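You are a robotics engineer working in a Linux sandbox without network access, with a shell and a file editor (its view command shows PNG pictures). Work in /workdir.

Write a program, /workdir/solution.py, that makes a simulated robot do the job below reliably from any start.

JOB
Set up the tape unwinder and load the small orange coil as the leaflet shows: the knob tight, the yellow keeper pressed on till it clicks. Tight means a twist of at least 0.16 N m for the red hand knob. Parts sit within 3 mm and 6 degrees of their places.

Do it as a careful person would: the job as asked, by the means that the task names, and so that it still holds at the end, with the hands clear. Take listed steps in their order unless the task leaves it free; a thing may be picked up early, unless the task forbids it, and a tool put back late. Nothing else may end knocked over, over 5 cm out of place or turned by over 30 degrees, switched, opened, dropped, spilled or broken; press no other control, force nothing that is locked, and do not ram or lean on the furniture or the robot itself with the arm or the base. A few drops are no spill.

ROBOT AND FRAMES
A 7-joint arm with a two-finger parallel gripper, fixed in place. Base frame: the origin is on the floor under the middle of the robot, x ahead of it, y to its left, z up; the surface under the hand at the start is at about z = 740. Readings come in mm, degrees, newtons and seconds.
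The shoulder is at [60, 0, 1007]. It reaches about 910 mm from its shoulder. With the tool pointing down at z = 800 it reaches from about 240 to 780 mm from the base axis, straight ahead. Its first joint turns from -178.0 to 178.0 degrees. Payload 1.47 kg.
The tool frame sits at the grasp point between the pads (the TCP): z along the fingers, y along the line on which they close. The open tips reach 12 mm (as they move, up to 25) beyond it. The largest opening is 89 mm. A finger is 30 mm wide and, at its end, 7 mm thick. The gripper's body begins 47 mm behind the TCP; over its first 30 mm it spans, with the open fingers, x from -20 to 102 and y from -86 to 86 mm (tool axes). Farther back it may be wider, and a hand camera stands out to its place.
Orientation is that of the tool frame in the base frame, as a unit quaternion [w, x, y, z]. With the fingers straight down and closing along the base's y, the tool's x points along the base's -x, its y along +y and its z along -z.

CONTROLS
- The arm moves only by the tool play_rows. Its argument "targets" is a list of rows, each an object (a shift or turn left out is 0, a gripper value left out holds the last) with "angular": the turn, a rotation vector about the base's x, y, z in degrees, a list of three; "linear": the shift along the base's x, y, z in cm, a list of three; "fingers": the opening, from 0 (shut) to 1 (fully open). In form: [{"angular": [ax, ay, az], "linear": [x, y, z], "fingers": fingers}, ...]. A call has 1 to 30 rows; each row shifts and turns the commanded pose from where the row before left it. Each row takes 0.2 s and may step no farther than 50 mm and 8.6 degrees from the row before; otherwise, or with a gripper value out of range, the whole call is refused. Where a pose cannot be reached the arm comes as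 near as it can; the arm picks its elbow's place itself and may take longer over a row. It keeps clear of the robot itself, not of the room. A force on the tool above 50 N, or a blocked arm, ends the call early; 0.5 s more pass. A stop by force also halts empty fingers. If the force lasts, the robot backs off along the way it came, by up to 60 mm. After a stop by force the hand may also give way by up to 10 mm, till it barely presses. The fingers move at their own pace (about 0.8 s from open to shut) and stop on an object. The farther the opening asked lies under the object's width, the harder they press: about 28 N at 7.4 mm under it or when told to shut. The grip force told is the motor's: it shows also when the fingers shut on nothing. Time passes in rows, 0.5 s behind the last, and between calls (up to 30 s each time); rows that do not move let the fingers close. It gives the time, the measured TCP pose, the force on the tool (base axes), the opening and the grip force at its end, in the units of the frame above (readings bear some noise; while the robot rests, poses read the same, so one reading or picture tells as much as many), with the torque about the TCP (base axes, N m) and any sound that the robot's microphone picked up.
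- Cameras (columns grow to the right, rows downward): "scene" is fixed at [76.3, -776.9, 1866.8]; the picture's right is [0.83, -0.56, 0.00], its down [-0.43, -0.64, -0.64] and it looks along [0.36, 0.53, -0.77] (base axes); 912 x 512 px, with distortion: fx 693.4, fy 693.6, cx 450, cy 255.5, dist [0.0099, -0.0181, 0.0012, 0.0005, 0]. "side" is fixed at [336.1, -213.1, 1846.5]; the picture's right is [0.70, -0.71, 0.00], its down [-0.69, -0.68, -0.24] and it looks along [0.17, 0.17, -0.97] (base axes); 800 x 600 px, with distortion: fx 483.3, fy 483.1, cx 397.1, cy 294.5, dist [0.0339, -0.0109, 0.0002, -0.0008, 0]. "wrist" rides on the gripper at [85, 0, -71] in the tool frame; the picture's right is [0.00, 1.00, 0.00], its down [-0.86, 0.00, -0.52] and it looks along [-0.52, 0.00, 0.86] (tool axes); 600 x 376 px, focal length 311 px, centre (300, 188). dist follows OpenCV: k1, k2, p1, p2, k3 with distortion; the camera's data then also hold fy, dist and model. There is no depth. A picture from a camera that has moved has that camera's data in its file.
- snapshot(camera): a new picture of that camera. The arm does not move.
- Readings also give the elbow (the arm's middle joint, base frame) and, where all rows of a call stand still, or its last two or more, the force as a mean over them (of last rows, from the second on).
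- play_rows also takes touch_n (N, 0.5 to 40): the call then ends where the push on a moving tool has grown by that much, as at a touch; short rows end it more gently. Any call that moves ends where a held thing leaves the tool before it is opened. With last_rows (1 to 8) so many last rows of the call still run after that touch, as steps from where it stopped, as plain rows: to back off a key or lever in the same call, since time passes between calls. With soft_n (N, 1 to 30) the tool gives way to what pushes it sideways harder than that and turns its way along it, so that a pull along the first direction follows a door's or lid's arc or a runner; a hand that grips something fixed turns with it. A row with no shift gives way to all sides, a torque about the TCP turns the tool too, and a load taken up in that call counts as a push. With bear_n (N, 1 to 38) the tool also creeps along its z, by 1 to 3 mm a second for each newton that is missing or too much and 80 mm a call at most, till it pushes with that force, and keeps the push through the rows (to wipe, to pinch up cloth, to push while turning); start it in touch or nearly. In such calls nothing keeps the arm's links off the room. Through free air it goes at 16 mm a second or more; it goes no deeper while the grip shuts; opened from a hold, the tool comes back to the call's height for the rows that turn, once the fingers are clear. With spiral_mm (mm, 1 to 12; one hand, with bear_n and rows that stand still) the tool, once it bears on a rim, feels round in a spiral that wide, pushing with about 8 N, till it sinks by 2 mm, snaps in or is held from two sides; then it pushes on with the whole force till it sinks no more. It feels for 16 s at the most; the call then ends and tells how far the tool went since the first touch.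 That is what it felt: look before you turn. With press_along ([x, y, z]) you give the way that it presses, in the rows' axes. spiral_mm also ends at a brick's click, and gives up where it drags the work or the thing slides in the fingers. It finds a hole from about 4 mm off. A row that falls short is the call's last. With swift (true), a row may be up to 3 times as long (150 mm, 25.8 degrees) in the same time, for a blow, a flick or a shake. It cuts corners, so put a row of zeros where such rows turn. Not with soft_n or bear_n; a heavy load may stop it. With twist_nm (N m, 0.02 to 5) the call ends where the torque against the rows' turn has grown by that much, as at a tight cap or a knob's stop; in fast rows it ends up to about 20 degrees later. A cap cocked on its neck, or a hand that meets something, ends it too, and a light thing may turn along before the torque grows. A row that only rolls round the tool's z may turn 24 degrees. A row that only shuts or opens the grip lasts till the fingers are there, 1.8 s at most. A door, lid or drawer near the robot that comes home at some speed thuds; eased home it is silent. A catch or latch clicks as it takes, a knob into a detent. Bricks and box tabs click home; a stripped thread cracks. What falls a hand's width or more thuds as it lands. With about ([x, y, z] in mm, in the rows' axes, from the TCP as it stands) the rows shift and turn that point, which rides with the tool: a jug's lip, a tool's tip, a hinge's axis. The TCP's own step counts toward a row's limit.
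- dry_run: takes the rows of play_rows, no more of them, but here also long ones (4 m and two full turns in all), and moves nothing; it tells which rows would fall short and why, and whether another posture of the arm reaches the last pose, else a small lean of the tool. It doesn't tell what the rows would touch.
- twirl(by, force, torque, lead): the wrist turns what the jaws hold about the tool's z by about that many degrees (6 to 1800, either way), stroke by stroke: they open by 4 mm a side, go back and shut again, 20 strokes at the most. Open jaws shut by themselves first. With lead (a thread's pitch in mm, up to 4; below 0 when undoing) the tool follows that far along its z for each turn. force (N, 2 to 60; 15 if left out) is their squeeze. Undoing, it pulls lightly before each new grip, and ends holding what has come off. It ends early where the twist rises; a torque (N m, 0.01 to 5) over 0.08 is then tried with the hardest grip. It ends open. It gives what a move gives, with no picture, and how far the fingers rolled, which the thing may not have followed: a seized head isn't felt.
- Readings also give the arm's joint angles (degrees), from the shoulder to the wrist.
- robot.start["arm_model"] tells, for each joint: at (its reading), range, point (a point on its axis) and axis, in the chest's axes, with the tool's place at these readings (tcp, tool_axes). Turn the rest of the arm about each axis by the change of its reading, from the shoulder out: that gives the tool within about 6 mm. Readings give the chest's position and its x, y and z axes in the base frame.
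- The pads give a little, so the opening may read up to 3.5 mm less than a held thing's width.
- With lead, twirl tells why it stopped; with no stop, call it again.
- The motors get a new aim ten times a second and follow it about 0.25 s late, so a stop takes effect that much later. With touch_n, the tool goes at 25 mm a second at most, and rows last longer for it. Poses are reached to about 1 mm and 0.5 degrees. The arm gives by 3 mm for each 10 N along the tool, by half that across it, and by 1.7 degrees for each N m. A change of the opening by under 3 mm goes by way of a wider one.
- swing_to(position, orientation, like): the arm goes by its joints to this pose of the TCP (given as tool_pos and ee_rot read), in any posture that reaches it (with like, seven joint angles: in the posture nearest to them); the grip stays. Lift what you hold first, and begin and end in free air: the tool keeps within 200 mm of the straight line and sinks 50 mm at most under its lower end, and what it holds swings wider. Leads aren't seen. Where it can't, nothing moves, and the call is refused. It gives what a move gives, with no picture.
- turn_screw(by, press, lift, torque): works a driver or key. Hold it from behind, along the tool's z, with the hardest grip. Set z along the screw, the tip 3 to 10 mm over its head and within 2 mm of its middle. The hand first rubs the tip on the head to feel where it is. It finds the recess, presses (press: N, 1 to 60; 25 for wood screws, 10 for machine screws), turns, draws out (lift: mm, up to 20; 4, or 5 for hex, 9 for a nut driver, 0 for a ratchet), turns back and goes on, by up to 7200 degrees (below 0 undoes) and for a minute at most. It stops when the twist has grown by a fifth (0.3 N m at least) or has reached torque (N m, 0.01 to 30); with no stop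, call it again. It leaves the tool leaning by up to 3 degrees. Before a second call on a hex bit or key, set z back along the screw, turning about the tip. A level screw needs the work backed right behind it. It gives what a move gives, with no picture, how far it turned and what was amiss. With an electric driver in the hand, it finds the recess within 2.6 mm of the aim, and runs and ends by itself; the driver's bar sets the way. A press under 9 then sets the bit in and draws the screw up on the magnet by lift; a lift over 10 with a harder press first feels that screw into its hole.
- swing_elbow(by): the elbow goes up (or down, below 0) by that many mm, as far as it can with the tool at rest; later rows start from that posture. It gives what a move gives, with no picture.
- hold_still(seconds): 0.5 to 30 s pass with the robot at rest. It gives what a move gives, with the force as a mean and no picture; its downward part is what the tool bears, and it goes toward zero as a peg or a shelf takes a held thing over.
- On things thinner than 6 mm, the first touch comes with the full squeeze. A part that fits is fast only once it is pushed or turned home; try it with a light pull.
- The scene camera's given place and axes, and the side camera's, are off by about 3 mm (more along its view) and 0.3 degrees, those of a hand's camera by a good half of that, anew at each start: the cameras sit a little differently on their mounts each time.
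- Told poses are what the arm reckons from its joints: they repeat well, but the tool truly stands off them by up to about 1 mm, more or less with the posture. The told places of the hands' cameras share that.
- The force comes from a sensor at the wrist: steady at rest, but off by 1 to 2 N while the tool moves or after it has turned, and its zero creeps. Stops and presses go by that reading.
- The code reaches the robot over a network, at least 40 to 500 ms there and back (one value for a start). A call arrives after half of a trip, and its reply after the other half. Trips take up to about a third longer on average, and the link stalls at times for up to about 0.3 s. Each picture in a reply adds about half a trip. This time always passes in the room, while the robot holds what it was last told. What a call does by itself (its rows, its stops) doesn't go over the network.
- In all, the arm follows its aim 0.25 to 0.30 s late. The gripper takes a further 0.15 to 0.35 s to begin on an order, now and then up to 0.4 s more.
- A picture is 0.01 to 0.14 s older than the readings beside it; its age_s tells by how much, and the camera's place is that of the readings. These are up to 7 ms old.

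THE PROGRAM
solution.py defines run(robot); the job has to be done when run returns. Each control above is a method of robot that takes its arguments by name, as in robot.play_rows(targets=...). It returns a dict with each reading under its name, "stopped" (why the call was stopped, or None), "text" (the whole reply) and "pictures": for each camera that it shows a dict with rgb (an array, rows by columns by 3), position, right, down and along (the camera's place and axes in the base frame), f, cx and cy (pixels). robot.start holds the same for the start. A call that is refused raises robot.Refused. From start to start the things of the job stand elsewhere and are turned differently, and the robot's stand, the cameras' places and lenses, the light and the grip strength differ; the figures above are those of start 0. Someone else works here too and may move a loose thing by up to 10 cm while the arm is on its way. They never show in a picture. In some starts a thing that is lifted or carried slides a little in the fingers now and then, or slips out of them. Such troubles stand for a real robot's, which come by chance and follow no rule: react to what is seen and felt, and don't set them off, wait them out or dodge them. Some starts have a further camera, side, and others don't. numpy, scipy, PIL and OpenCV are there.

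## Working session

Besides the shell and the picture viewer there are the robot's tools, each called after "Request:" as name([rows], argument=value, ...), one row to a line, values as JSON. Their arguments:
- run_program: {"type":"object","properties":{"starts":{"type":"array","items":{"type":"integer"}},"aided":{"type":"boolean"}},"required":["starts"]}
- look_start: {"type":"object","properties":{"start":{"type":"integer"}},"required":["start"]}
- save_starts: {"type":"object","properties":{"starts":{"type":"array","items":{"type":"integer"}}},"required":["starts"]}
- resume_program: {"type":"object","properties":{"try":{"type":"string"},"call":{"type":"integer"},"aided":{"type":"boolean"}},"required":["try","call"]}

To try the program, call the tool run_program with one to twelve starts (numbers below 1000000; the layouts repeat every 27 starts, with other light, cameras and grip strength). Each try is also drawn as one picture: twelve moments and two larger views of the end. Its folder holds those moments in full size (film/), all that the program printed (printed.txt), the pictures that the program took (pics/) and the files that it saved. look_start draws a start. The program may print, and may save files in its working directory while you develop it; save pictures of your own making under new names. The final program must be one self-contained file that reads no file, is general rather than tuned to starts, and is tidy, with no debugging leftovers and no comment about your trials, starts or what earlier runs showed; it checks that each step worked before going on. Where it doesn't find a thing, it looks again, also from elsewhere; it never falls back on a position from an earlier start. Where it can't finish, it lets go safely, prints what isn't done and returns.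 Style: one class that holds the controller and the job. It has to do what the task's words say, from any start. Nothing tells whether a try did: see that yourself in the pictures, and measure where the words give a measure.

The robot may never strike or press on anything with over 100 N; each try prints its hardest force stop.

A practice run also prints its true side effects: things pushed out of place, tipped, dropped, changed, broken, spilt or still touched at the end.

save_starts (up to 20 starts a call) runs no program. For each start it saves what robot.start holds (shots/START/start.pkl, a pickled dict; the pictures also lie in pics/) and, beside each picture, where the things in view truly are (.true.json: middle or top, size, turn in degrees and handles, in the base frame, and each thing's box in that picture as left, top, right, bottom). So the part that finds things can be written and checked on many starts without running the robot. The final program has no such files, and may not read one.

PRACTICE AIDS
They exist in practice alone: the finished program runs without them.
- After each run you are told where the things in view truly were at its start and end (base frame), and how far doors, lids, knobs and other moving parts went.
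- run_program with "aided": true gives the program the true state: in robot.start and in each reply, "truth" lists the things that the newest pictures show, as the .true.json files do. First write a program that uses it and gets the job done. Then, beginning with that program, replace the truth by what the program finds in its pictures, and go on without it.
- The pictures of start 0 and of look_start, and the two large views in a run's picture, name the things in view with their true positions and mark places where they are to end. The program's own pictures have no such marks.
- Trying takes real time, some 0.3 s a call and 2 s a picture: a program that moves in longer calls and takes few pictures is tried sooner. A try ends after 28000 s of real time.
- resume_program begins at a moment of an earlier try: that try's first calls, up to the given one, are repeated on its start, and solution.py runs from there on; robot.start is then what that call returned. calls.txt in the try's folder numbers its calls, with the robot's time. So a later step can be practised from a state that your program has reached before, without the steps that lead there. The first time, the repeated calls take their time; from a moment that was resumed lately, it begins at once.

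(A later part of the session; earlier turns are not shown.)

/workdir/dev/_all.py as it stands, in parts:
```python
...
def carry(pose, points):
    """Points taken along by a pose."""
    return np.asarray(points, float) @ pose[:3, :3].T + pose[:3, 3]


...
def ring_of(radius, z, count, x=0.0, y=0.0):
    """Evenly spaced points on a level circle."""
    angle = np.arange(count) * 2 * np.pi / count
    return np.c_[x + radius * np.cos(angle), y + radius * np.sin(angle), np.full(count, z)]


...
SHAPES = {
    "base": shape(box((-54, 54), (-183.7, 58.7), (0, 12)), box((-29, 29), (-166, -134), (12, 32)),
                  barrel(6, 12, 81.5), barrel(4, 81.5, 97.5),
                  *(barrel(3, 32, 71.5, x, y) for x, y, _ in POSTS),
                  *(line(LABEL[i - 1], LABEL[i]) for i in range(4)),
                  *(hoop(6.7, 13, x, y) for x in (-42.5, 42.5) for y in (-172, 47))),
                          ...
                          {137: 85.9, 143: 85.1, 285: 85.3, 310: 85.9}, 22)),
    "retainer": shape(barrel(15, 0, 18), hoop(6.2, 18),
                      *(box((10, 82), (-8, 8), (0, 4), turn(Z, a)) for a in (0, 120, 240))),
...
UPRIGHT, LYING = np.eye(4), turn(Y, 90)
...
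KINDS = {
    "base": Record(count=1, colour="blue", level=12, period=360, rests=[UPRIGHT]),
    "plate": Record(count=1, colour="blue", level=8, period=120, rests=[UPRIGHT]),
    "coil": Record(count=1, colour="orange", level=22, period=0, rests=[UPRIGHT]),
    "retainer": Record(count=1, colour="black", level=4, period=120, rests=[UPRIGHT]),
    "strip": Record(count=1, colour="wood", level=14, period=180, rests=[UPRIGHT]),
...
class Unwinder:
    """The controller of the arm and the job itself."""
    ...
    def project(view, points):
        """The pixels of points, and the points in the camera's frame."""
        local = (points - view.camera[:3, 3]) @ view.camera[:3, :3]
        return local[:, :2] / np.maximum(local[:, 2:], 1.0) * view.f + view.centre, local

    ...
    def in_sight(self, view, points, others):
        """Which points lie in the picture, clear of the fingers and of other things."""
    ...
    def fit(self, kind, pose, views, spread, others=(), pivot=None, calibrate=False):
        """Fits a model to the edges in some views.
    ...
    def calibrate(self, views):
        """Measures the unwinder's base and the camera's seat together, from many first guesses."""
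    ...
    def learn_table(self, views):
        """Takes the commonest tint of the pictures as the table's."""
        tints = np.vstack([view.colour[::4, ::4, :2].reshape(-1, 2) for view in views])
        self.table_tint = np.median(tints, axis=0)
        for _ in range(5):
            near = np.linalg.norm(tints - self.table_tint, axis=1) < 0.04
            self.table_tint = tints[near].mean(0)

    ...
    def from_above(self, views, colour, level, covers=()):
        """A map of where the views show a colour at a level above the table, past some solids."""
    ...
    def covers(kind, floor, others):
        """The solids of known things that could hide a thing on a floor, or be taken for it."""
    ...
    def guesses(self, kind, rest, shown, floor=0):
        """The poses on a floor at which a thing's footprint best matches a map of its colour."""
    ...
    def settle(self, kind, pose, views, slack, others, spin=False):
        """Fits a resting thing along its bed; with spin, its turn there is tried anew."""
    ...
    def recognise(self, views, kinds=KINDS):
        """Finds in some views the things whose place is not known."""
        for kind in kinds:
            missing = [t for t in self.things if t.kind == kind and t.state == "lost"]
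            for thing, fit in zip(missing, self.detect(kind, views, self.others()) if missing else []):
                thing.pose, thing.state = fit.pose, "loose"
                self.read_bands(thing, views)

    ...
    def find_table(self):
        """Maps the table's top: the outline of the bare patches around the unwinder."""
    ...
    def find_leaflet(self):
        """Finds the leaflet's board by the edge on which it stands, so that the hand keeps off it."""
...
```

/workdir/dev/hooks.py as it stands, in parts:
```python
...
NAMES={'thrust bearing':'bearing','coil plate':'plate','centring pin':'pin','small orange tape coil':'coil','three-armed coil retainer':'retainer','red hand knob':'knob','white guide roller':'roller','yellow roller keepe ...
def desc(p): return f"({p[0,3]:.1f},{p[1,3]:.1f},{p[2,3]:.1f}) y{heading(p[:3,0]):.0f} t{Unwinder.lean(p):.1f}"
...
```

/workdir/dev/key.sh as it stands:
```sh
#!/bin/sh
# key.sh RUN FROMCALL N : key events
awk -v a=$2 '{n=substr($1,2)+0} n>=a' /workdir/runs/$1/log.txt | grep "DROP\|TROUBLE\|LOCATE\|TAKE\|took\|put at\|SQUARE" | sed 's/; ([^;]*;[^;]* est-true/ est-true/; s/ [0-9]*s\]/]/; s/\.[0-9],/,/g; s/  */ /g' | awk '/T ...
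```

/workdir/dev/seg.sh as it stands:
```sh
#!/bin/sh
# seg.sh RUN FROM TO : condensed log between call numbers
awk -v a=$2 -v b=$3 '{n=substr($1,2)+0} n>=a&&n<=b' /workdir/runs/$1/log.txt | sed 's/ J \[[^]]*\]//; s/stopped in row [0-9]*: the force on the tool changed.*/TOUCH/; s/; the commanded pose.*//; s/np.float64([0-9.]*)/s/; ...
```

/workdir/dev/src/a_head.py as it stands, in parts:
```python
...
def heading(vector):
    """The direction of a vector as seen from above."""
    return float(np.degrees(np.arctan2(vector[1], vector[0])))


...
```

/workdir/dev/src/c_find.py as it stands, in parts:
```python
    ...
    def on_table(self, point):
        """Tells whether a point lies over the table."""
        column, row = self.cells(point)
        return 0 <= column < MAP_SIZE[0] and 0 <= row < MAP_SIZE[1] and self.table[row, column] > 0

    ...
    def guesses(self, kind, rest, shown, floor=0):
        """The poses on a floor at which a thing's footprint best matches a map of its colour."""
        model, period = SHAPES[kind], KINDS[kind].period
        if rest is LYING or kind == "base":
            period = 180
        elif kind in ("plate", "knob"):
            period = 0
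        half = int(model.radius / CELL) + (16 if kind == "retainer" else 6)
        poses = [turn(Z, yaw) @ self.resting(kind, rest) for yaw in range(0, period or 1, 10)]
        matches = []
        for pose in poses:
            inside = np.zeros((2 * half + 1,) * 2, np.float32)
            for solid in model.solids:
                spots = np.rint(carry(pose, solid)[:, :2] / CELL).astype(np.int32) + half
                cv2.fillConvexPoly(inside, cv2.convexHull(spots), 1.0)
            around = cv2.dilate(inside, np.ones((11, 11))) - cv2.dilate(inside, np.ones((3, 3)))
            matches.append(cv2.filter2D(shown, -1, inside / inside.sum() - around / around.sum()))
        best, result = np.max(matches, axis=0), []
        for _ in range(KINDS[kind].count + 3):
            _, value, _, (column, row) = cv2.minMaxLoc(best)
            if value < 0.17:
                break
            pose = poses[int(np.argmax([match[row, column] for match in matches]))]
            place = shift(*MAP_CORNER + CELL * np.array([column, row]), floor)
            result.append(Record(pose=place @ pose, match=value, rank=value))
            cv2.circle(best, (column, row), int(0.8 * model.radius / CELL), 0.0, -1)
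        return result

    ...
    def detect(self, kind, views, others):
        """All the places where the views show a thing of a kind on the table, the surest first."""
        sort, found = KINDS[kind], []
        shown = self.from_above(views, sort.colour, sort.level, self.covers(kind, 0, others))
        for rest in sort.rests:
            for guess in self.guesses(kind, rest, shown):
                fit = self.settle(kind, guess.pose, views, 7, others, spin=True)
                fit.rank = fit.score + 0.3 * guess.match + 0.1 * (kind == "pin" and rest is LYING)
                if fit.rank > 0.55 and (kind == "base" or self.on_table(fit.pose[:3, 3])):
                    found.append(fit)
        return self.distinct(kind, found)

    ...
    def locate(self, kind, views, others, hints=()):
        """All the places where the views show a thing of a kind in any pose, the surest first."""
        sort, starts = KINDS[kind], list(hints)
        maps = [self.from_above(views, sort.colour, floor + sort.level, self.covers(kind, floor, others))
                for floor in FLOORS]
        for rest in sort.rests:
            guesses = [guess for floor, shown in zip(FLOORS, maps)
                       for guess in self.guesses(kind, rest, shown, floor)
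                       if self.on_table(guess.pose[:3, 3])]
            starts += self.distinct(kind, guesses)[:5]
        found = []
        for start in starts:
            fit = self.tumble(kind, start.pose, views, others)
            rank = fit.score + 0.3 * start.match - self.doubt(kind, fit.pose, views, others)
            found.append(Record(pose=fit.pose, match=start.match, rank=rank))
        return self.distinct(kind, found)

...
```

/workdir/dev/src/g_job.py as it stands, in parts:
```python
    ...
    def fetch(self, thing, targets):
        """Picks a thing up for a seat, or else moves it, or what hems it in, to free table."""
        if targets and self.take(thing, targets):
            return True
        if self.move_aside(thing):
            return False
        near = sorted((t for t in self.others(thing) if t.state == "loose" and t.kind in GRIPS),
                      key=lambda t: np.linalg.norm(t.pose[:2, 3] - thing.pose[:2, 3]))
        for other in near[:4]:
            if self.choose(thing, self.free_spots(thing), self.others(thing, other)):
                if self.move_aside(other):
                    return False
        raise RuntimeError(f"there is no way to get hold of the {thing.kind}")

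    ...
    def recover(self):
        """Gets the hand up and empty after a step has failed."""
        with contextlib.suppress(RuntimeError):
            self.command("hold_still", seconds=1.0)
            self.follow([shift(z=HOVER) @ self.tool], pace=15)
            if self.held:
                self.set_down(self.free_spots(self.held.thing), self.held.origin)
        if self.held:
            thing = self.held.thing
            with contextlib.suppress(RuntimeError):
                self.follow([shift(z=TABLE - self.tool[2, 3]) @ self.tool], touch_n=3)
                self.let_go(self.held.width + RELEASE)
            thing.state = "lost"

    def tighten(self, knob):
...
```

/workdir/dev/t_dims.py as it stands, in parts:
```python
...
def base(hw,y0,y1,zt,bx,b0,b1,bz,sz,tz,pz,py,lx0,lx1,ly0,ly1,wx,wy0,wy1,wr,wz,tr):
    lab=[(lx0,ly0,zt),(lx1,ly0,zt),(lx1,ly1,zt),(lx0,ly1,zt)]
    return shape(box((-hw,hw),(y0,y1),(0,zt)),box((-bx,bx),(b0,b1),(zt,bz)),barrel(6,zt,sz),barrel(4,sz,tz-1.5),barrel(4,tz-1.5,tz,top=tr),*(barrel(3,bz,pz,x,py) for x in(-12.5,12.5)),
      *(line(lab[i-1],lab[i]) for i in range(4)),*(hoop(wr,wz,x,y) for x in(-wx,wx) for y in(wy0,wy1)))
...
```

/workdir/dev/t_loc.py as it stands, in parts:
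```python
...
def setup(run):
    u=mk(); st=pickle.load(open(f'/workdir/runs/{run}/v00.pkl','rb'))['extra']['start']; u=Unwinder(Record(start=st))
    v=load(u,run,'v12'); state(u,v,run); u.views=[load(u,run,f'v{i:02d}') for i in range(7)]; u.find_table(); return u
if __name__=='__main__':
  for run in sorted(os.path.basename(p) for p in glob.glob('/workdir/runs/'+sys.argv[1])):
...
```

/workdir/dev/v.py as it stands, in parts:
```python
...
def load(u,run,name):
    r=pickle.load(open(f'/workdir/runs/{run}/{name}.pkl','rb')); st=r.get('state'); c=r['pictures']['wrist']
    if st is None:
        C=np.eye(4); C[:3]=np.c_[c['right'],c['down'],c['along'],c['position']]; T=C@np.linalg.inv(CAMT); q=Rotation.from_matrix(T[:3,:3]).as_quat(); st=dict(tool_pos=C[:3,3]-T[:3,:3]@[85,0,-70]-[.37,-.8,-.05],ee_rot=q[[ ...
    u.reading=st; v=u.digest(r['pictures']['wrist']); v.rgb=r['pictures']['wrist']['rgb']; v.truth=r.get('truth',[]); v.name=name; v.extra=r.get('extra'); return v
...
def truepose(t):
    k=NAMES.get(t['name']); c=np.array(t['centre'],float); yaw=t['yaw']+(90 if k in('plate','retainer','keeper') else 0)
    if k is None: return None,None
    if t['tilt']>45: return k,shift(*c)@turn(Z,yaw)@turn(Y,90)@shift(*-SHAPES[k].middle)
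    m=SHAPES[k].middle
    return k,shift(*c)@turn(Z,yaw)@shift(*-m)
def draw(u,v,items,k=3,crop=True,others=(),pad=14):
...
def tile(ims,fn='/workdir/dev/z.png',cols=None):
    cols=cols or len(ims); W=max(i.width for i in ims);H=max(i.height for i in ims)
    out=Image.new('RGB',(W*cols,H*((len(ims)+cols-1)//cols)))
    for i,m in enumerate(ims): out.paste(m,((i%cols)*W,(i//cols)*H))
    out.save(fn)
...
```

View /workdir/dev/z.png

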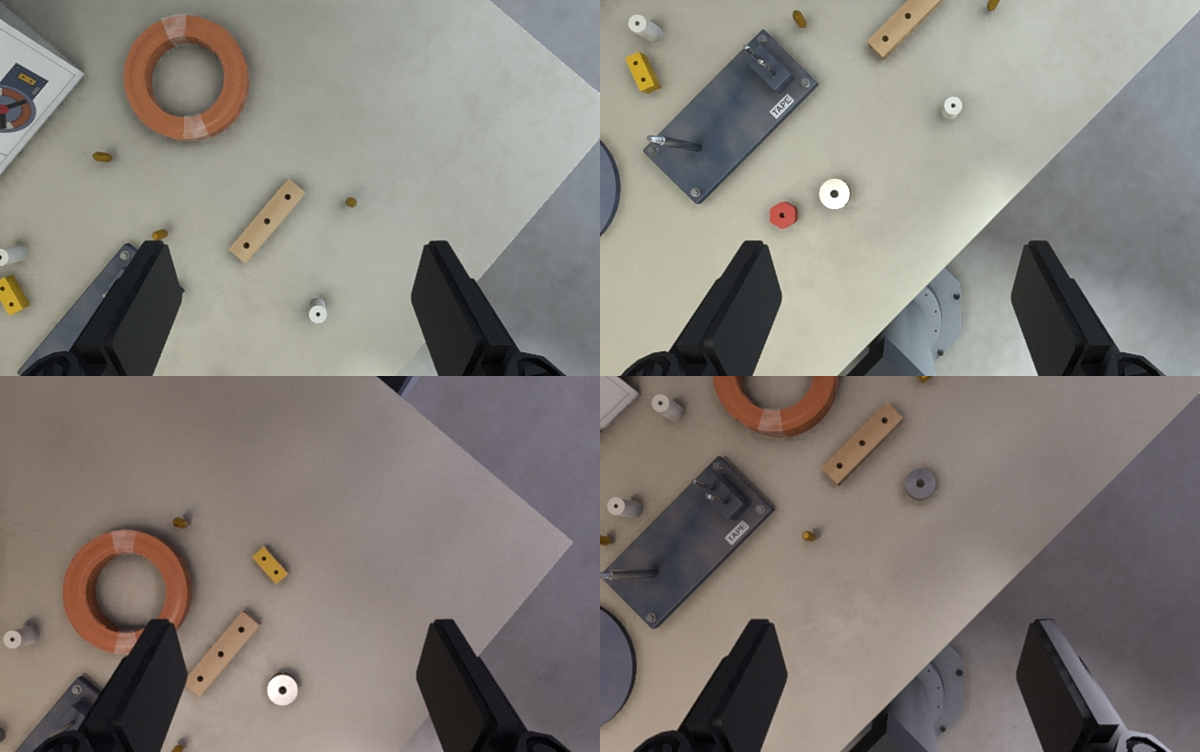

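```bash
cd /workdir/dev; cat > t_sur.py <<'E'
"""survey regression: t_sur.py GLOB... ; prints misses, false finds and the weakest true / strongest false rank"""
from t_loc import *
import multiprocessing as mp
cv2.setNumThreads(1)
def one(run):
    st=pickle.load(open(f'/workdir/runs/{run}/v00.pkl','rb'))['extra']['start']; u=Unwinder(Record(start=st))
    u.views=[load(u,run,f'v{i:02d}') for i in range(7)]; close=[load(u,run,f'v{i:02d}') for i in range(7,11)]
    u.learn_table(u.views); u.recognise(u.views,['base'])
    if u.base.state=='lost': return run+' NO BASE'
    u.find_table(); u.find_leaflet(); u.calibrate(close); u.base.state='fixed'
    truth=[]
    for v in u.views:
        for t in v.truth:
            if t['name'] in NAMES and not any(t['name']==o['name'] and np.linalg.norm(np.array(t['centre'])-o['centre'])<3 for o in truth): truth.append(t)
    out=[]; weak=(9,''); strong=(0,''); det=u.detect
    def detect(kind,views,others):
        nonlocal weak,strong
        r=det(kind,views,others); tr=[np.array(t['centre'][:2]) for t in truth if NAMES[t['name']]==kind]
        if kind=='strip':
            if not r: out.append('no strip')
            return r
        tol=40 if kind=='retainer' else 6
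        for i,f in enumerate(r):
            c=carry(f.pose,SHAPES[kind].middle)[:2]; ok=any(np.linalg.norm(c-t)<tol for t in tr)
            if ok: weak=min(weak,(round(f.rank,2),kind))
            else:
                strong=max(strong,(round(f.rank,2),kind))
                if i<KINDS[kind].count: out.append(f'FALSE {kind} {c.round()} {f.rank:.2f}')
        for t in tr:
            if not any(np.linalg.norm(carry(f.pose,SHAPES[kind].middle)[:2]-t)<tol for f in r): out.append(f'MISS {kind} {t.round()}')
        return r
    u.detect=detect; u.recognise(u.views)
    return f"{run} weak {weak[0]} {weak[1]} false {strong[0]} {strong[1]} "+'; '.join(out)
if __name__=='__main__':
    runs=sorted({os.path.basename(p) for g in sys.argv[1:] for p in glob.glob('/workdir/runs/'+g)})
    seen={}
    for r in runs: seen[r.split('start')[1]]=r
    with mp.Pool(2) as p:
        for l in p.imap(one,sorted(seen.values())): print(l.replace('_start','/'),flush=True)
E
export OMP_NUM_THREADS=1 OPENBLAS_NUM_THREADS=1; time python3 t_sur.py '01[5-9]*' '02*'
```

```text
015/11 weak 0.87 pin false 0  
015/16 weak 0.71 pin false 0.58 keeper 
015/21 weak 0.76 pin false 0  
015/22 weak 0.64 pin false 0  
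015/4 weak 0.85 pin false 0  
015/8 weak 0.92 knob false 0  
016/1 weak 0.87 pin false 0  
016/10 weak 0.75 pin false 0  
016/12 weak 0.7 pin false 0  
016/13 weak 0.85 bearing false 0  
016/14 weak 0.72 pin false 0  
016/3 weak 0.7 pin false 0  
016/5 weak 0.82 pin false 0.57 roller 
016/7 weak 0.83 pin false 0  
017/15 weak 0.74 pin false 0  
018/17 weak 0.72 pin false 0  
018/23 weak 0.92 roller false 0  
019/18 weak 0.77 pin false 0  
019/20 weak 0.94 pin false 0  
019/24 weak 0.81 pin false 0  
020/40 weak 0.71 pin false 0  
020/41 weak 0.76 pin false 0  
020/42 weak 0.75 pin false 0  
020/43 weak 0.6 pin false 0  
020/44 weak 0.81 pin false 0  
020/45 weak 0.8 pin false 0  
020/46 weak 0.88 keeper false 0  
020/47 weak 0.82 pin false 0  
021/19 weak 0.94 retainer false 0  
021/25 weak 0.86 roller false 0  
021/26 weak 0.9 pin false 0  
021/48 weak 0.86 pin false 0  MISS pin [ 408. -597.]
021/49 weak 0.81 pin false 0  
021/50 weak 0.86 pin false 0  
021/51 weak 0.62 roller false 0  MISS coil [ 635. -384.]; MISS keeper [ 507. -540.]; MISS pin [ 641. -505.]
021/54 weak 0.93 knob false 0  
real	2m26.351s
user	4m44.881s
sys	0m2.063s
```

```bash
cd /workdir/dev; cat > t_hue.py <<'E'
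from t_loc import *
runs={}
for p in sorted(glob.glob('/workdir/runs/01[5-9]*')+glob.glob('/workdir/runs/02*')): runs[p.split('start')[1]]=os.path.basename(p)
for run in sorted(runs.values()):
    st=pickle.load(open(f'/workdir/runs/{run}/v00.pkl','rb'))['extra']['start']; u=Unwinder(Record(start=st))
    u.views=[load(u,run,f'v{i:02d}') for i in range(7)]; u.learn_table(u.views); acc={}
    for v in u.views:
        for t in v.truth:
            k=NAMES.get(t['name']); c=np.array(t['centre'],float)
            pts={'coil':c+ring_of(70,11,24),'pin':c+np.array([[0,0,0],[0,0,5.]]),'keeper':c+ring_of(4,7,6),'knob':c+ring_of(11,9,8),'plate':c+ring_of(75,-10,20)}.get(k)
            if pts is None: continue
            pts=pts[u.in_sight(v,pts,[])]
            if len(pts):
                x,y=np.rint(u.project(v,pts)[0]).astype(int).T; acc.setdefault(k,[]).append(v.colour[y,x,:2]-u.table_tint)
    s=''
    for k in ('knob','coil','pin','keeper','plate'):
        r,y=np.median(np.vstack(acc[k]),axis=0); s+=f' | {np.degrees(np.arctan2(y,r)):4.0f} {np.hypot(r,y):.2f}'
    print(run[9:].rjust(2),u.table_tint,s)
E
python3 t_hue.py
```

```text
11 [0.01 0.1 ]  |   -2 0.87 |   32 0.55 |   77 1.12 |   78 0.82 | -107 0.20
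16 [0.01 0.13]  |    1 0.97 |   33 0.54 |   78 0.97 |   77 0.73 | -106 0.21
21 [0.11 0.14]  |   -3 0.78 |   29 0.52 |   73 0.79 |   78 0.98 | -105 0.21
22 [0.03 0.11]  |   -5 0.69 |   33 0.55 |   77 0.96 |   79 1.07 | -106 0.20
 4 [0.03 0.1 ]  |    1 1.04 |   32 0.53 |   77 1.11 |   75 0.55 | -107 0.20
 8 [0.06 0.1 ]  |   -0 1.01 |   30 0.52 |   75 0.96 |   79 1.00 | -106 0.22
 1 [0.06 0.07]  |   -2 0.89 |   32 0.54 |   77 1.17 |   79 0.99 | -106 0.22
10 [0.08 0.15]  |   -3 0.71 |   31 0.54 |   77 1.08 |   78 0.82 | -107 0.19
12 [0.07 0.14]  |   -0 0.92 |   31 0.53 |   76 1.11 |   79 0.79 | -105 0.19
13 [0.05 0.09]  |   -1 0.93 |   31 0.53 |   78 1.20 |   78 0.84 | -107 0.21
14 [0.01 0.06]  |   -1 0.91 |   33 0.55 |   76 0.96 |   80 1.13 | -108 0.20
 3 [0.09 0.15]  |   -1 0.84 |   30 0.53 |   75 0.96 |   78 0.73 | -107 0.21
 5 [0.06 0.12]  |   -2 0.76 |   33 0.54 |   76 1.01 |   74 0.51 | -106 0.20
 7 [0.07 0.13]  |   -2 0.93 |   29 0.49 |   77 0.88 |   79 0.97 | -106 0.21
15 [0.05 0.12]  |   -3 0.73 |   31 0.54 |   76 1.04 |   79 0.92 | -107 0.20
17 [0.05 0.13]  |   -1 0.88 |   31 0.52 |   76 1.00 |   79 0.97 | -107 0.20
23 [0.08 0.12]  |    0 1.00 |   29 0.50 |   77 1.18 |   77 0.71 | -106 0.20
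18 [0.12 0.15]  |   -2 0.85 |   30 0.52 |   77 1.00 |   78 0.87 | -106 0.21
20 [0.01 0.07]  |   -3 0.85 |   31 0.53 |   77 1.12 |   77 0.92 | -107 0.22
24 [-0.04  0.04]  |   -3 0.81 |   31 0.53 |   74 0.84 |   77 0.80 | -108 0.21
40 [0.07 0.12]  |    0 0.90 |   31 0.51 |   76 1.08 |   77 0.71 | -106 0.20
41 [0.03 0.05]  |   -1 0.89 |   33 0.56 |   76 1.00 |   81 1.14 | -107 0.20
42 [0.04 0.13]  |   -5 0.80 |   27 0.48 |   76 1.00 |   77 0.73 | -107 0.20
43 [0.06 0.1 ]  |    0 0.95 |   31 0.53 |   76 0.87 |   77 0.77 | -108 0.22
44 [0.08 0.11]  |   -1 0.87 |   32 0.54 |   77 1.12 |   80 1.03 | -105 0.19
45 [0.08 0.15]  |   -1 0.96 |   31 0.52 |   77 1.17 |   78 0.85 | -106 0.20
46 [0.02 0.05]  |    1 0.85 |   30 0.52 |   76 1.05 |   79 0.90 | -106 0.21
47 [0.05 0.14]  |   -3 0.79 |   32 0.54 |   77 1.18 |   80 1.03 | -108 0.21
19 [0.09 0.15]  |   -1 0.67 |   31 0.53 |   76 0.88 |   78 0.81 | -105 0.19
25 [0.06 0.05]  |   -2 0.78 |   31 0.51 |   76 1.07 |   83 0.85 | -105 0.20
26 [0.08 0.12]  |   -2 0.79 |   32 0.53 |   77 1.07 |   79 0.93 | -106 0.19
48 [0.01 0.11]  |   -3 0.80 |   29 0.49 |   77 1.05 |   81 1.07 | -106 0.20
49 [0.08 0.12]  |    1 0.96 |   34 0.56 |   77 0.87 |   81 1.16 | -107 0.20
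50 [0.03 0.09]  |    1 1.00 |   29 0.50 |   77 1.02 |   77 0.70 | -107 0.20
51 [0.1 0.1]  |   -3 0.82 |   30 0.51 |   77 1.05 |   77 0.69 | -106 0.20
54 [0.05 0.11]  |    1 0.95 |   32 0.54 |   76 1.03 |   76 0.66 | -107 0.20
```

```bash
cd /workdir/dev; grep -E "detect" ../runs/021_start51/log.txt | head -11 | cut -c1-140; sh seg.sh 021_start51 11 24 170 | grep -v detect | cut -c1-170; cat > t_x.py <<'E'
from t_loc import *
run='021_start51'; u=setup(run); ims=[]
for v in u.views[3:7]:
    items=[truepose(t) for t in v.truth]; items=[(k,p) for k,p in items if k]
    ims.append(draw(u,v,items+[('base',u.base.pose)],k=1,crop=False))
tile(ims,cols=2)
E
python3 t_x.py
```

```text
[23 42s] detect base (557.5,-59.9,740.0) y-0 t0.0 0.59/0.87
[36 71s] detect plate (557.6,132.5,740.0) y96 t0.0 0.60/0.89
[36 71s] detect coil 
[36 71s] detect retainer (531.3,406.2,740.0) y36 t0.0 0.59/0.74
[36 71s] detect strip (478.8,-398.3,740.0) y91 t0.0 0.51/0.77
[36 71s] detect keeper 
[36 71s] detect knob (343.6,-22.4,740.0) y7 t0.0 0.69/0.96
[36 71s] detect bearing (381.0,-415.0,740.0) y0 t0.0 0.58/0.77
[36 71s] detect roller (708.3,-241.3,740.0) y-0 t0.0 0.51/0.72; (651.6,-98.2,740.0) y-0 t0.0 0.44/0.62
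[36 71s] detect pin (437.7,-252.4,740.0) y0 t0.0 0.54/0.76; (646.4,-39.8,740.0) y-0 t0.0 0.52/0.72
[11 18s] look 2 (451.5,539.8,1086.5) y50 t31.4
[12 23s] 18 (674.2,206.7,1087.4) y17 t30.7 w 88.8 F [-4.7 -3.5 -1.7] 
[14 24s] look 3 (674.1,206.9,1087.3) y17 t30.7
[15 29s] 18 (673.7,-205.7,1086.3) y-17 t31.1 w 88.8 F [-5.2 -3.4 -1.5] 
[17 31s] look 4 (673.8,-205.3,1086.4) y-17 t31.1
[18 35s] 18 (453.6,-538.8,1086.1) y-50 t31.1 w 88.8 F [-4.6 -3. -1.1] 
[20 37s] look 5 (453.5,-538.8,1086.1) y-50 t31.1
[21 41s] 15 (293.3,-292.9,1087.2) y-45 t31.0 w 88.8 F [-4.7 -3.2 -1.1] 
[23 42s] look 6 (293.3,-292.9,1087.1) y-45 t31.0
[24 49s] 21 (532.7,-185.3,943.3) y-113 t0.2 w 88.8 F [-3. -2. -0.4] 
```

View /workdir/dev/z.png

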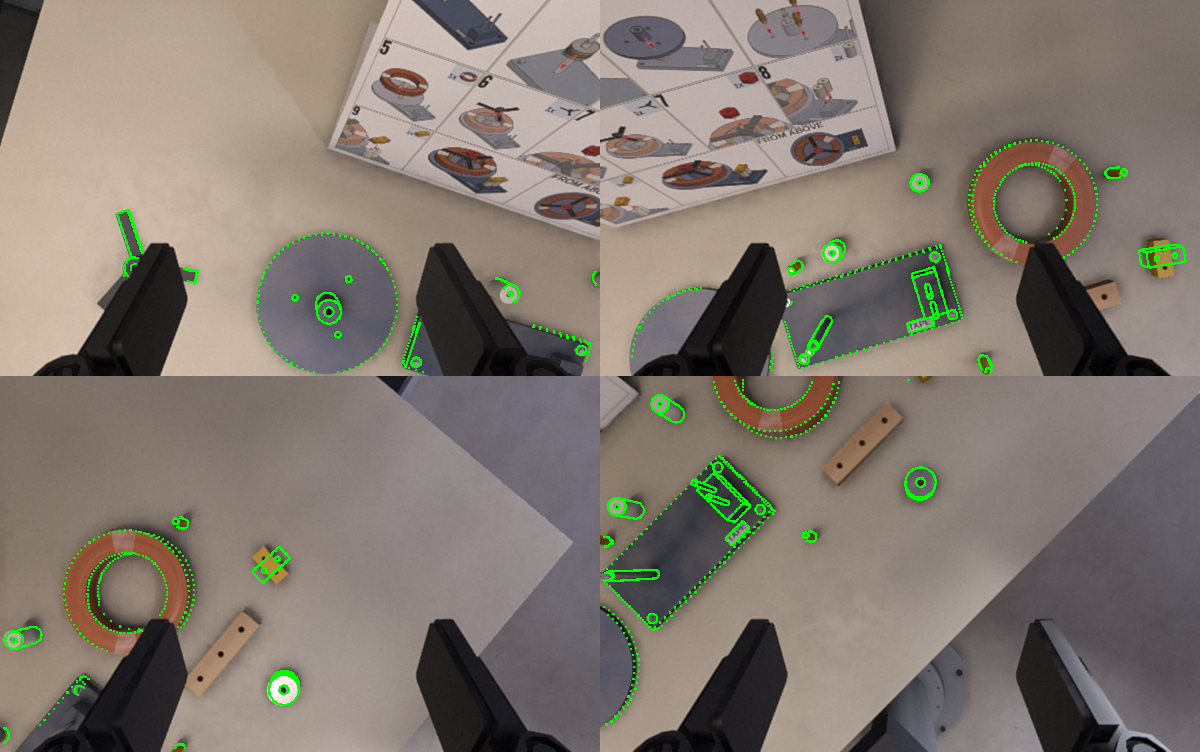

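```bash
cd /workdir/dev; cat > t_x.py <<'E'
from t_loc import *
runs={}
for p in sorted(glob.glob('/workdir/runs/01[5-9]*')+glob.glob('/workdir/runs/02*')): runs[p.split('start')[1]]=os.path.basename(p)
o=[]
for run in sorted(runs.values()):
    e=pickle.load(open(f'/workdir/runs/{run}/v11.pkl','rb'))['extra']; p=[t for t in e['things'] if t['kind']=='leaflet'][0]['pose']
    tr=[t for i in range(7) for t in pickle.load(open(f'/workdir/runs/{run}/v{i:02d}.pkl','rb'))['truth'] if t['name']=='leaflet']
    c=carry(np.linalg.inv(p),np.array(tr[0]['centre'],float)) if tr else None
    o.append(f"{run[9:]}:{c[:2].round().astype(int).tolist()},{heading(p[:3,0])-90-tr[0]['yaw']:.0f}" if tr else run)
print('  '.join(o))
E
python3 t_x.py; grep -n "leaflet" -A8 src/a_head.py | head -30
```

```text
11:[94, 0],0  16:[96, -1],0  21:[91, 1],0  22:[95, -2],1  4:[96, 1],-0  8:[90, 9],1  1:[98, -2],1  10:[94, 0],0  12:[93, -1],0  13:[96, 2],-0  14:[97, -1],1  3:[89, 3],-1  5:[93, 3],-0  7:[95, -2],0  15:[96, -3],-0  17:[95, 2],0  23:[96, 3],-0  18:[98, -1],0  20:[95, 0],1  24:[96, 2],0  40:[94, 0],-0  41:[98, 2],0  42:[94, -1],0  43:[94, 0],0  44:[94, 0],-0  45:[96, 1],0  46:[93, -2],0  47:[94, -2],1  19:[95, -2],0  25:[96, 1],0  26:[88, 0],0  48:[95, -1],-0  49:[95, 2],0  50:[96, -2],-0  51:[98, 1],0  54:[89, 5],0
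1:"""Sets up the tape unwinder and loads the coil, in the order of the leaflet.
2-
3-Every thing is a small 3D model. Fitted to the edges in the hand camera's pictures, the models
4-tell where the parts lie, how they sit in the fingers and whether they are seated; the same
5-models give the relief that grips and paths are planned over. Units are mm, degrees and newtons.
6-"""
7-import contextlib
8-import itertools
9-import re
--
144:    "leaflet": shape(box((0, 300), (-210, 210), (-3, 0), turn(Y, -61))),
145-    "strip": shape(box((-66, 66), (-16, 16), (0, 14)), *(hoop(4.4, 14, x) for x in (-45, 0, 45))),
146-    "bearing": shape(barrel(21, 0, 16), hoop(21, 11), hoop(21, 5.3), hoop(6.2, 16)),
147-    "plate": shape(barrel(100, 0, 8), barrel(16, 8, 36), hoop(6.2, 36),
148-                   *(hoop(4, z, x, y) for x, y, z in HOLES)),
149-    "pin": shape(barrel(3.2, 0, 7, rims=[0]), barrel(7, 7, 27, rims=[0]),
150-                 barrel(7, 27, 33.5, top=3.9, rims=[1])),
151-    "coil": shape(winding({15: 55.5, 100: 53.7, 142: 53.7, 148: 55.8, 290: 55.8},
152-                          {137: 85.9, 143: 85.1, 285: 85.3, 310: 85.9}, 22)),
```

```bash
cd /workdir/dev; cat > t_x.py <<'E'
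from t_loc import *
run='021_start51'; u=setup(run)
others=[t for t in u.things if t.kind in('base','leaflet','plate')]
for kind in ('coil','keeper','pin'):
    sort=KINDS[kind]; shown=u.from_above(u.views,sort.colour,sort.level,u.covers(kind,0,others))
    for g in u.guesses(kind,UPRIGHT,shown):
        f=u.settle(kind,g.pose,u.views,7,others,spin=True)
        print(kind,desc(g.pose),round(g.match,2),round(f.score,2),[round(u.settle(kind,f.pose,[v],3,others).score,2) for v in u.views])
print([round(v.noise,4) for v in u.views])
E
python3 t_x.py
```

```text
coil (632.0,-382.0,740.0) yaw 0.0 tilt 0.0 0.59 0.61 [0.73, 0.0, 0.0, 0.0, 0.81, 0.8, 0.79]
keeper (506.0,-534.0,740.0) yaw 80.0 tilt 0.0 0.75 0.58 [0.0, 0.0, 0.0, 0.0, 0.8, 0.8, 0.45]
keeper (528.0,-538.0,740.0) yaw 80.0 tilt 0.0 0.35 0.29 [0.0, 0.0, 0.0, 0.0, 0.35, 0.37, 0.0]
keeper (484.0,-532.0,740.0) yaw 80.0 tilt 0.0 0.32 0.24 [0.0, 0.0, 0.0, 0.0, 0.34, 0.4, 0.1]
keeper (632.0,-516.0,740.0) yaw 140.0 tilt 0.0 0.19 0.13 [0.0, 0.0, 0.0, 0.0, 0.12, 0.16, 0.0]
pin (438.0,-252.0,740.0) yaw 0.0 tilt 0.0 0.73 0.54 [0.8, 0.0, 0.0, 0.0, 0.66, 0.72, 0.76]
pin (640.0,-504.0,740.0) yaw 0.0 tilt 0.0 0.7 0.53 [0.0, 0.0, 0.0, 0.0, 0.75, 0.6, 0.0]
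pin (646.0,-40.0,740.0) yaw 0.0 tilt 0.0 0.68 0.52 [0.64, 0.0, 0.0, 0.0, 0.85, 0.0, 0.58]
pin (524.0,-540.0,740.0) yaw 0.0 tilt 0.0 0.65 0.17 [0.0, 0.0, 0.0, 0.0, 0.16, 0.25, 0.0]
pin (490.0,-536.0,740.0) yaw 0.0 tilt 0.0 0.62 0.22 [0.0, 0.0, 0.0, 0.0, 0.16, 0.34, 0.0]
pin (502.0,-538.0,740.0) yaw 0.0 tilt 0.0 0.43 0.11 [0.0, 0.0, 0.0, 0.0, 0.13, 0.09, 0.0]
[0.0037, 0.0035, 0.0033, 0.0036, 0.0048, 0.0039, 0.0045]
```

```bash
cd /workdir/dev; python3 - <<'E'
def sub(p,a,b):
    s=open(p).read(); assert s.count(a)==1,(p,a,s.count(a)); open(p,'w').write(s.replace(a,b))
sub('src/c_find.py','''if fit.rank > 0.55 and (kind == "base" or self.on_table(fit.pose[:3, 3])):''','if fit.rank > 0.55:')
E
export OMP_NUM_THREADS=1 OPENBLAS_NUM_THREADS=1; time python3 t_sur.py '01[5-9]*' '02*' | grep -v "false 0  $"
```

```text
015/16 weak 0.71 pin false 0.58 keeper 
016/1 weak 0.87 pin false 0.63 roller 
016/13 weak 0.85 bearing false 0.62 roller 
016/5 weak 0.82 pin false 0.57 roller 
020/45 weak 0.8 pin false 0.59 roller 
021/25 weak 0.86 roller false 0.58 roller 
021/54 weak 0.93 knob false 0.62 roller 
real	2m34.463s
user	5m3.746s
sys	0m2.023s
```

```bash
cd /workdir/dev; python3 - <<'E'
def sub(p,a,b):
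    s=open(p).read(); assert s.count(a)==1,(p,a,s.count(a)); open(p,'w').write(s.replace(a,b))
sub('src/c_find.py','''            result.append(Record(pose=place @ pose, match=value, rank=value))
''','''            value *= 1.0 if self.on_table(place[:3, 3]) else 0.6
            result.append(Record(pose=place @ pose, match=value, rank=value))
''')
sub('src/c_find.py','''                       for guess in self.guesses(kind, rest, shown, floor)
                       if self.on_table(guess.pose[:3, 3])]
''','''                       for guess in self.guesses(kind, rest, shown, floor)]
''')
sub('src/c_find.py','''"""Tells whether a point lies over the table."""''','''"""Tells whether a point lies over the part of the table that has been mapped."""''')
sub('src/g_job.py','''        raise RuntimeError(f"there is no way to get hold''','''        thing.state = "lost"
        raise RuntimeError(f"there is no way to get hold''')
E
for r in 19 25; do N=$(grep -m1 "DROP keeper" ../runs/021_start$r/log.txt | sed 's/^\[\([0-9]*\).*/\1/'); sh key.sh 021_start$r $N 16; done; grep "fit keeper" ../runs/021_start25/log.txt | sed 's/.*tilt/tilt/' | uniq -c | tr '\n' ' '; grep "fit keeper" ../runs/021_start19/log.txt | sed 's/.*tilt/tilt/' | uniq -c | tr '\n' ' '; grep -n '"keeper"' -A3 src/a_head.py
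```

```text
[387] DROP keeper row 4 9
[389] TROUBLE the keeper slipped out of the fingers
[400] LOCATE keeper (386,-129,750.9) y-121 t90.0 1.01 est-true [-1.2 0.7 -0.1] tilt 90
[409] LOCATE keeper (386,-129,750.9) y-151 t90.0 1.01 est-true [-0.9 0.6 -0.1] tilt 90
[409] TAKE keeper (386,-129,750.9) y-151 t90.0 aside
[420] put at (600,-270,740.0) y56 t0.0 29
[430] TAKE keeper (599,-270,740.0) y56 t0.0 seat
[443] put at (559,-109,803.0) y90 t0.0 16
[430] TAKE keeper (599,-270,740.0) y56 t0.0 seat
[452] TROUBLE the keeper does not click
[454] DROP keeper row 8 10
[466] LOCATE keeper (599,-267,740.0) y58 t0.0 1.12; (609,-251,750.9) y111 t90.0 0.31 est-true [-0.3 -0.4 -0.1] tilt 180
[475] LOCATE keeper (600,-267,740.0) y58 t0.0 1.16 est-true [-0. -0.2 -0.1] tilt 180
[475] TAKE keeper (600,-267,740.0) y58 t0.0 seat
[486] put at (559,-109,803.0) y90 t0.0 16

[479] DROP keeper row 5 13
[481] TROUBLE the keeper slipped out of the fingers
[492] LOCATE keeper (429,-239,750.9) y-157 t90.0 0.99 est-true [ 0.4 0.6 -0.1] tilt 90
[501] LOCATE keeper (429,-239,750.9) y-171 t90.0 0.92 est-true [ 0.2 0.4 -0.1] tilt 90
[501] TAKE keeper (429,-239,750.9) y-171 t90.0 aside
[512] put at (324,-295,750.9) y-42 t90.0 7
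[522] TAKE keeper (324,-296,750.9) y140 t90.0 aside
[533] put at (330,-540,740.0) y21 t0.0 28
[543] TAKE keeper (329,-540,740.0) y22 t0.0 seat
[556] put at (559,-109,803.0) y90 t0.0 16
[543] TAKE keeper (329,-540,740.0) y22 t0.0 seat
[564] TROUBLE the keeper does not click
[567] put at (330,-540,740.0) y21 t0.0 3
[577] TAKE keeper (329,-539,740.0) y22 t0.0 seat
[588] put at (559,-109,803.0) y90 t0.0 16
      2 tilt 0        9 tilt 90       11 tilt 180        4 tilt 179        7 tilt 180        9 tilt 0        2 tilt 0        2 tilt 90       17 tilt 180        4 tilt 179        1 [508 1062s]   fit keeper (8, 8, 0, 0, 0, np.float64(19.847786596855943)) (600.0,-269.8,740.0) y56 t0.0 d [-0.9  0.1 -0. ] score 0.89 shown 1.00         1 [511 1066s]   fit keeper (8, 8, 0, 0, 0, np.float64(19.847786596855943)) (599.6,-269.9,740.0) y56 t0.0 d [-0.4 -0.1  0. ] score 0.91 shown 1.00         9 tilt 180        1 [540 1108s]   fit keeper (8, 8, 0, 0, 0, np.float64(19.847786596855943)) (599.7,-270.1,740.0) y56 t0.0 d [-0.4 -0.4  0. ] score 0.90 shown 1.00         1 [543 1112s]   fit keeper (8, 8, 0, 0, 0, np.float64(19.847786596855943)) (599.8,-269.8,740.0) y56 t0.0 d [0.1 0.3 0. ] score 0.91 shown 1.00        26 tilt 180        1 [648 1279s]   fit keeper (8, 8, 0, 0, 0, np.float64(19.847786596855943)) (599.8,-270.3,740.0) y56 t0.0 d [-1.  -0.6  0. ] score 0.90 shown 1.00         1 [651 1283s]   fit keeper (8, 8, 0, 0, 0, np.float64(19.847786596855943)) (599.7,-270.5,740.0) y56 t0.0 d [-0.1 -0.2  0. ] score 0.89 shown 1.00         5 tilt 180        4 tilt 179       18 tilt 180        4 tilt 179        1 tilt 180  157:    "keeper": shape(box((-10.9, 10.9), (-25.9, 25.9), (0, 13.7)),
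158-                    *(hoop(3.2, z, 0, y) for y in (-12.5, 12.5) for z in (0, 13.7))),
159-}
160-
```

```bash
cd /workdir/dev; cat > t_x.py <<'E'
from t_loc import *
import collections
got=collections.defaultdict(list)
for p in sorted(glob.glob('/workdir/runs/021_start*')+glob.glob('/workdir/runs/019_start*')):
    run=os.path.basename(p); u=None
    for f in sorted(glob.glob(p+'/v*.pkl')):
        r=pickle.load(open(f,'rb')); c=r['pictures']['wrist']
        for t in r.get('truth',[]):
            k=NAMES.get(t['name'])
            if k in('keeper','roller') and t['centre'][2]<760:
                d=np.array(t['centre'])-c['position']; l=np.array([d@c['right'],d@c['down'],d@c['along']]); px=l[:2]/l[2]*c['f']+(300,188)
                key=(k,int(round(t['tilt']/90)))
                if 130<l[2]<215 and 200<px[0]<400 and 50<px[1]<210 and r['state']['width']>20 and sum(g[1]==run for g in got[key])<1:
                    h=int((36 if k=='keeper' else 26)*311/l[2]); x,y=px.astype(int)
                    got[key].append((Image.fromarray(c['rgb']).crop((x-h,y-h,x+h,y+h)).resize((200,200),Image.BICUBIC),run))
ims=[]
for key in [(k,i) for k in('keeper','roller') for i in (0,1,2)]:
    print(key,[g[1] for g in got[key]][:3]); ims+=[g[0] for g in got[key][:3]]+[Image.new('RGB',(200,200))]*max(0,3-len(got[key]))
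tile(ims,cols=6)
E
python3 t_x.py
```

```text
('keeper', 0) ['019_start18', '019_start19', '019_start20']
('keeper', 1) ['021_start19', '021_start25']
('keeper', 2) ['021_start19', '021_start25']
('roller', 0) ['019_start18', '019_start19', '019_start20']
('roller', 1) ['019_start26', '021_start19', '021_start54']
('roller', 2) ['021_start26']
```

View /workdir/dev/z.png

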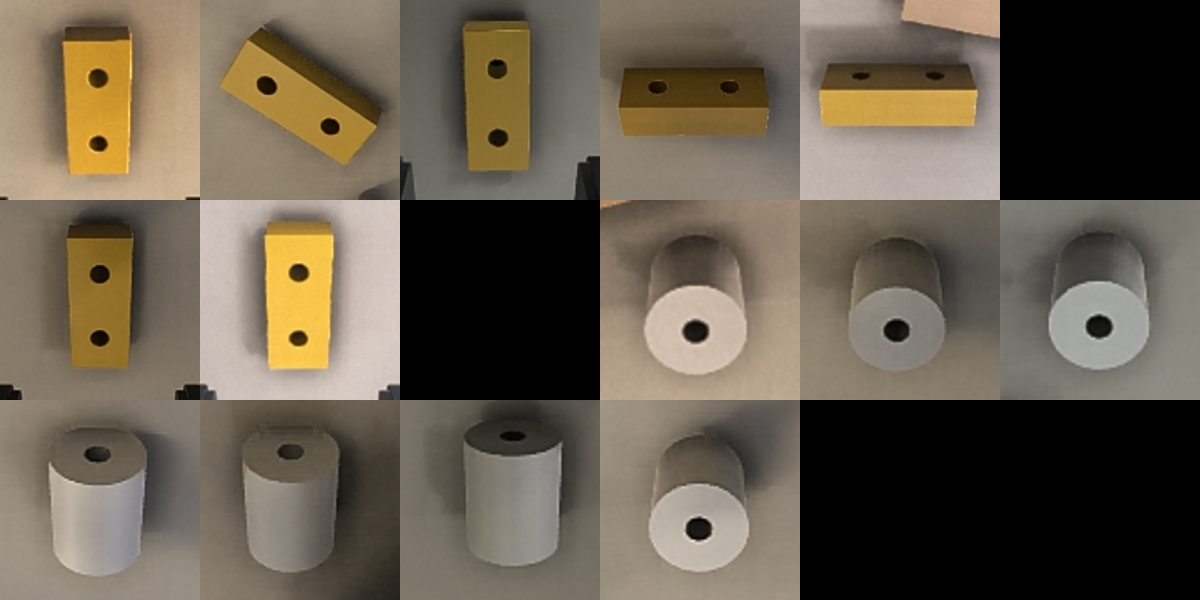

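```bash
cd /workdir/dev; N=$(grep -m1 "DROP pin" ../runs/021_start50/log.txt | sed 's/^\[\([0-9]*\).*/\1/'); sh key.sh 021_start50 $((N-80)) 26; M=$(grep -m1 "does not go" ../runs/021_start50/log.txt | sed 's/^\[\([0-9]*\).*/\1/'); sh seg.sh 021_start50 $((M-27)) $((M-12)) 190; sed -n '/"knob"/,+2p' src/a_head.py
```

```text
[104] DROP plate row 10 14
[106] TROUBLE the plate slipped out of the fingers
[117] LOCATE plate (560,-159,768.0) y10 t0.0 0.80; (648,-138,740.0) y93 t0.0 0.02 
[126] LOCATE plate (560,-159,768.0) y10 t0.0 0.78; (647,-133,740.0) y83 t0.0 0.02 
[126] TAKE pin (387,-328,740.0) y-0 t0.0 seat
[137] put at (606,-151,768.5) y25 t0.0 15
[147] TAKE pin (425,-351,740.0) y0 t0.0 seat
[159] put at (530,-123,768.5) y24 t0.0 16
[169] TAKE pin (559,-479,740.0) y-0 t0.0 seat
[179] DROP pin row 10 15
[169] TAKE pin (559,-479,740.0) y-0 t0.0 seat
[181] TROUBLE the pin slipped out of the fingers
[192] LOCATE pin (555,-233,776.0) y0 t0.0 0.95; (641,-5,744.0) y1 t16.1 0.79; (645,-21,808.4) y-0 t15.9 0.32 
[201] LOCATE pin (555,-233,776.0) y-0 t0.0 0.98; (639,-6,747.0) y0 t27.2 0.54; (648,-44,803.0) y-1 t14.6 0.24 
[201] TAKE pin (555,-233,776.0) y-0 t0.0 aside
[212] put at (420,-360,740.0) y-21 t0.0 13
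[225] TAKE pin (419,-359,740.0) y-21 t0.0 seat
[236] put at (536,-200,768.5) y45 t0.0 19
[225] TAKE pin (419,-359,740.0) y-21 t0.0 seat
[254] TROUBLE the pin does not go into its place
[257] put at (420,-360,740.0) y-21 t0.0 4
[267] TAKE pin (420,-359,740.0) y-21 t0.0 seat
[278] put at (536,-200,768.5) y45 t0.0 19
[267] TAKE pin (420,-359,740.0) y-21 t0.0 seat
[296] TROUBLE the pin does not go into its place
[228 442s] look 50 (419.8,-360.1,852.7) y-51 t0.4
[228 442s] fit pin (8, 8, 0, 0, 0, 0) (419.7,-359.8,740.0) y-21 t0.0 d [-0.1 -0.1 -0. ] score 0.83 shown 1.00 
[229 444s] 2 (419.5,-359.4,818.6) y-51 t0.1 w 27.5 F [ 0.1 -0.1 0.3] 
[230 446s] 1 {'touch_n': 5} (419.3,-359.6,784.2) y-51 t0.3 w 27.5 F [-0.1 0. -0.2] 
[231 447s] 1 {'touch_n': 5} (419.7,-360.2,777.7) y-51 t0.1 w 27.5 F [0. 0.1 0.1] 
[232 449s] 1 (420.0,-360.1,777.7) y-51 t0.1 w 13.5 F [ 0. -0.1 0.3] 
[234 450s] look 51 (420.0,-360.1,777.7) y-51 t0.1
[234 450s] fit pin (4, 4, 0, 0, 0, s) (420.0,-359.8,740.0) y-21 t0.0 d [ 0.3 0. -0. ] score 0.78 shown 0.62 
[235 452s] 4 (419.8,-360.3,807.4) y-51 t0.1 w 13.5 F [ 0. 0.2 -0.4] 
[235 452s] took True
[235 452s] PUT pin
[236 457s] 16 (537.5,-201.0,829.2) y15 t0.3 w 13.5 F [ 0.1 -0.2 -0.2] 
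[236 457s] put at (536.6,-200.6,768.5) y45 t0.0 19
[238 458s] look 52 (537.0,-200.7,828.5) y15 t0.4
[238 458s] fit pin (0.1, 0.1, 0.1, 0, 0, 0) (536.6,-200.5,790.8) y45 t0.0 d [-0. -0. -0.] score 0.69 shown 0.62 
[238 458s] fit pin (0.7, 0.3, 9, 0.5, 10, 0.5) (536.2,-200.7,790.9) y45 t1.1 d [-0.4 -0.1 0.1] score 0.77 shown 0.62 
[238 458s] fit pin (3, 0.3, 5, 0.5, 5, 2) (536.2,-200.7,790.8) y45 t1.0 d [-0.4 -0.1 0. ] score 0.77 shown 0.62 
[238 458s] fit pin (8, 0.5, 9, 0.5, 20, 4) (536.3,-200.6,791.0) y45 t1.2 d [-0.4 -0.1 0.2] score 0.77 shown 0.62 
[239 460s] 1 (536.6,-200.7,826.6) y15 t0.5 w 13.5 F [-0.3 0.1 -0.3] 
[240 461s] 2 {'touch_n': 4} (537.4,-200.8,817.8) y15 t0.5 w 13.5 F [-0.1 0. -0.3] 
[241 462s] 1 {'touch_n': 3} (537.5,-200.1,813.6) y15 t0.4 w 13.5 F [-0.4 0.3 1.4] TOUCH
[242 464s] 1 {'touch_n': 6} (537.9,-200.5,813.5) y15 t0.3 w 13.5 F [-0.3 0.6 1.7] TOUCH
    "knob": shape(barrel(8, 0, 5.3), prism(LOBES, 5.3, 18), hoop(4, 18)),
    "roller": shape(barrel(12, 0, 30), hoop(3.2, 30), hoop(3.2, 0)),
    "keeper": shape(box((-10.9, 10.9), (-25.9, 25.9), (0, 13.7)),
```

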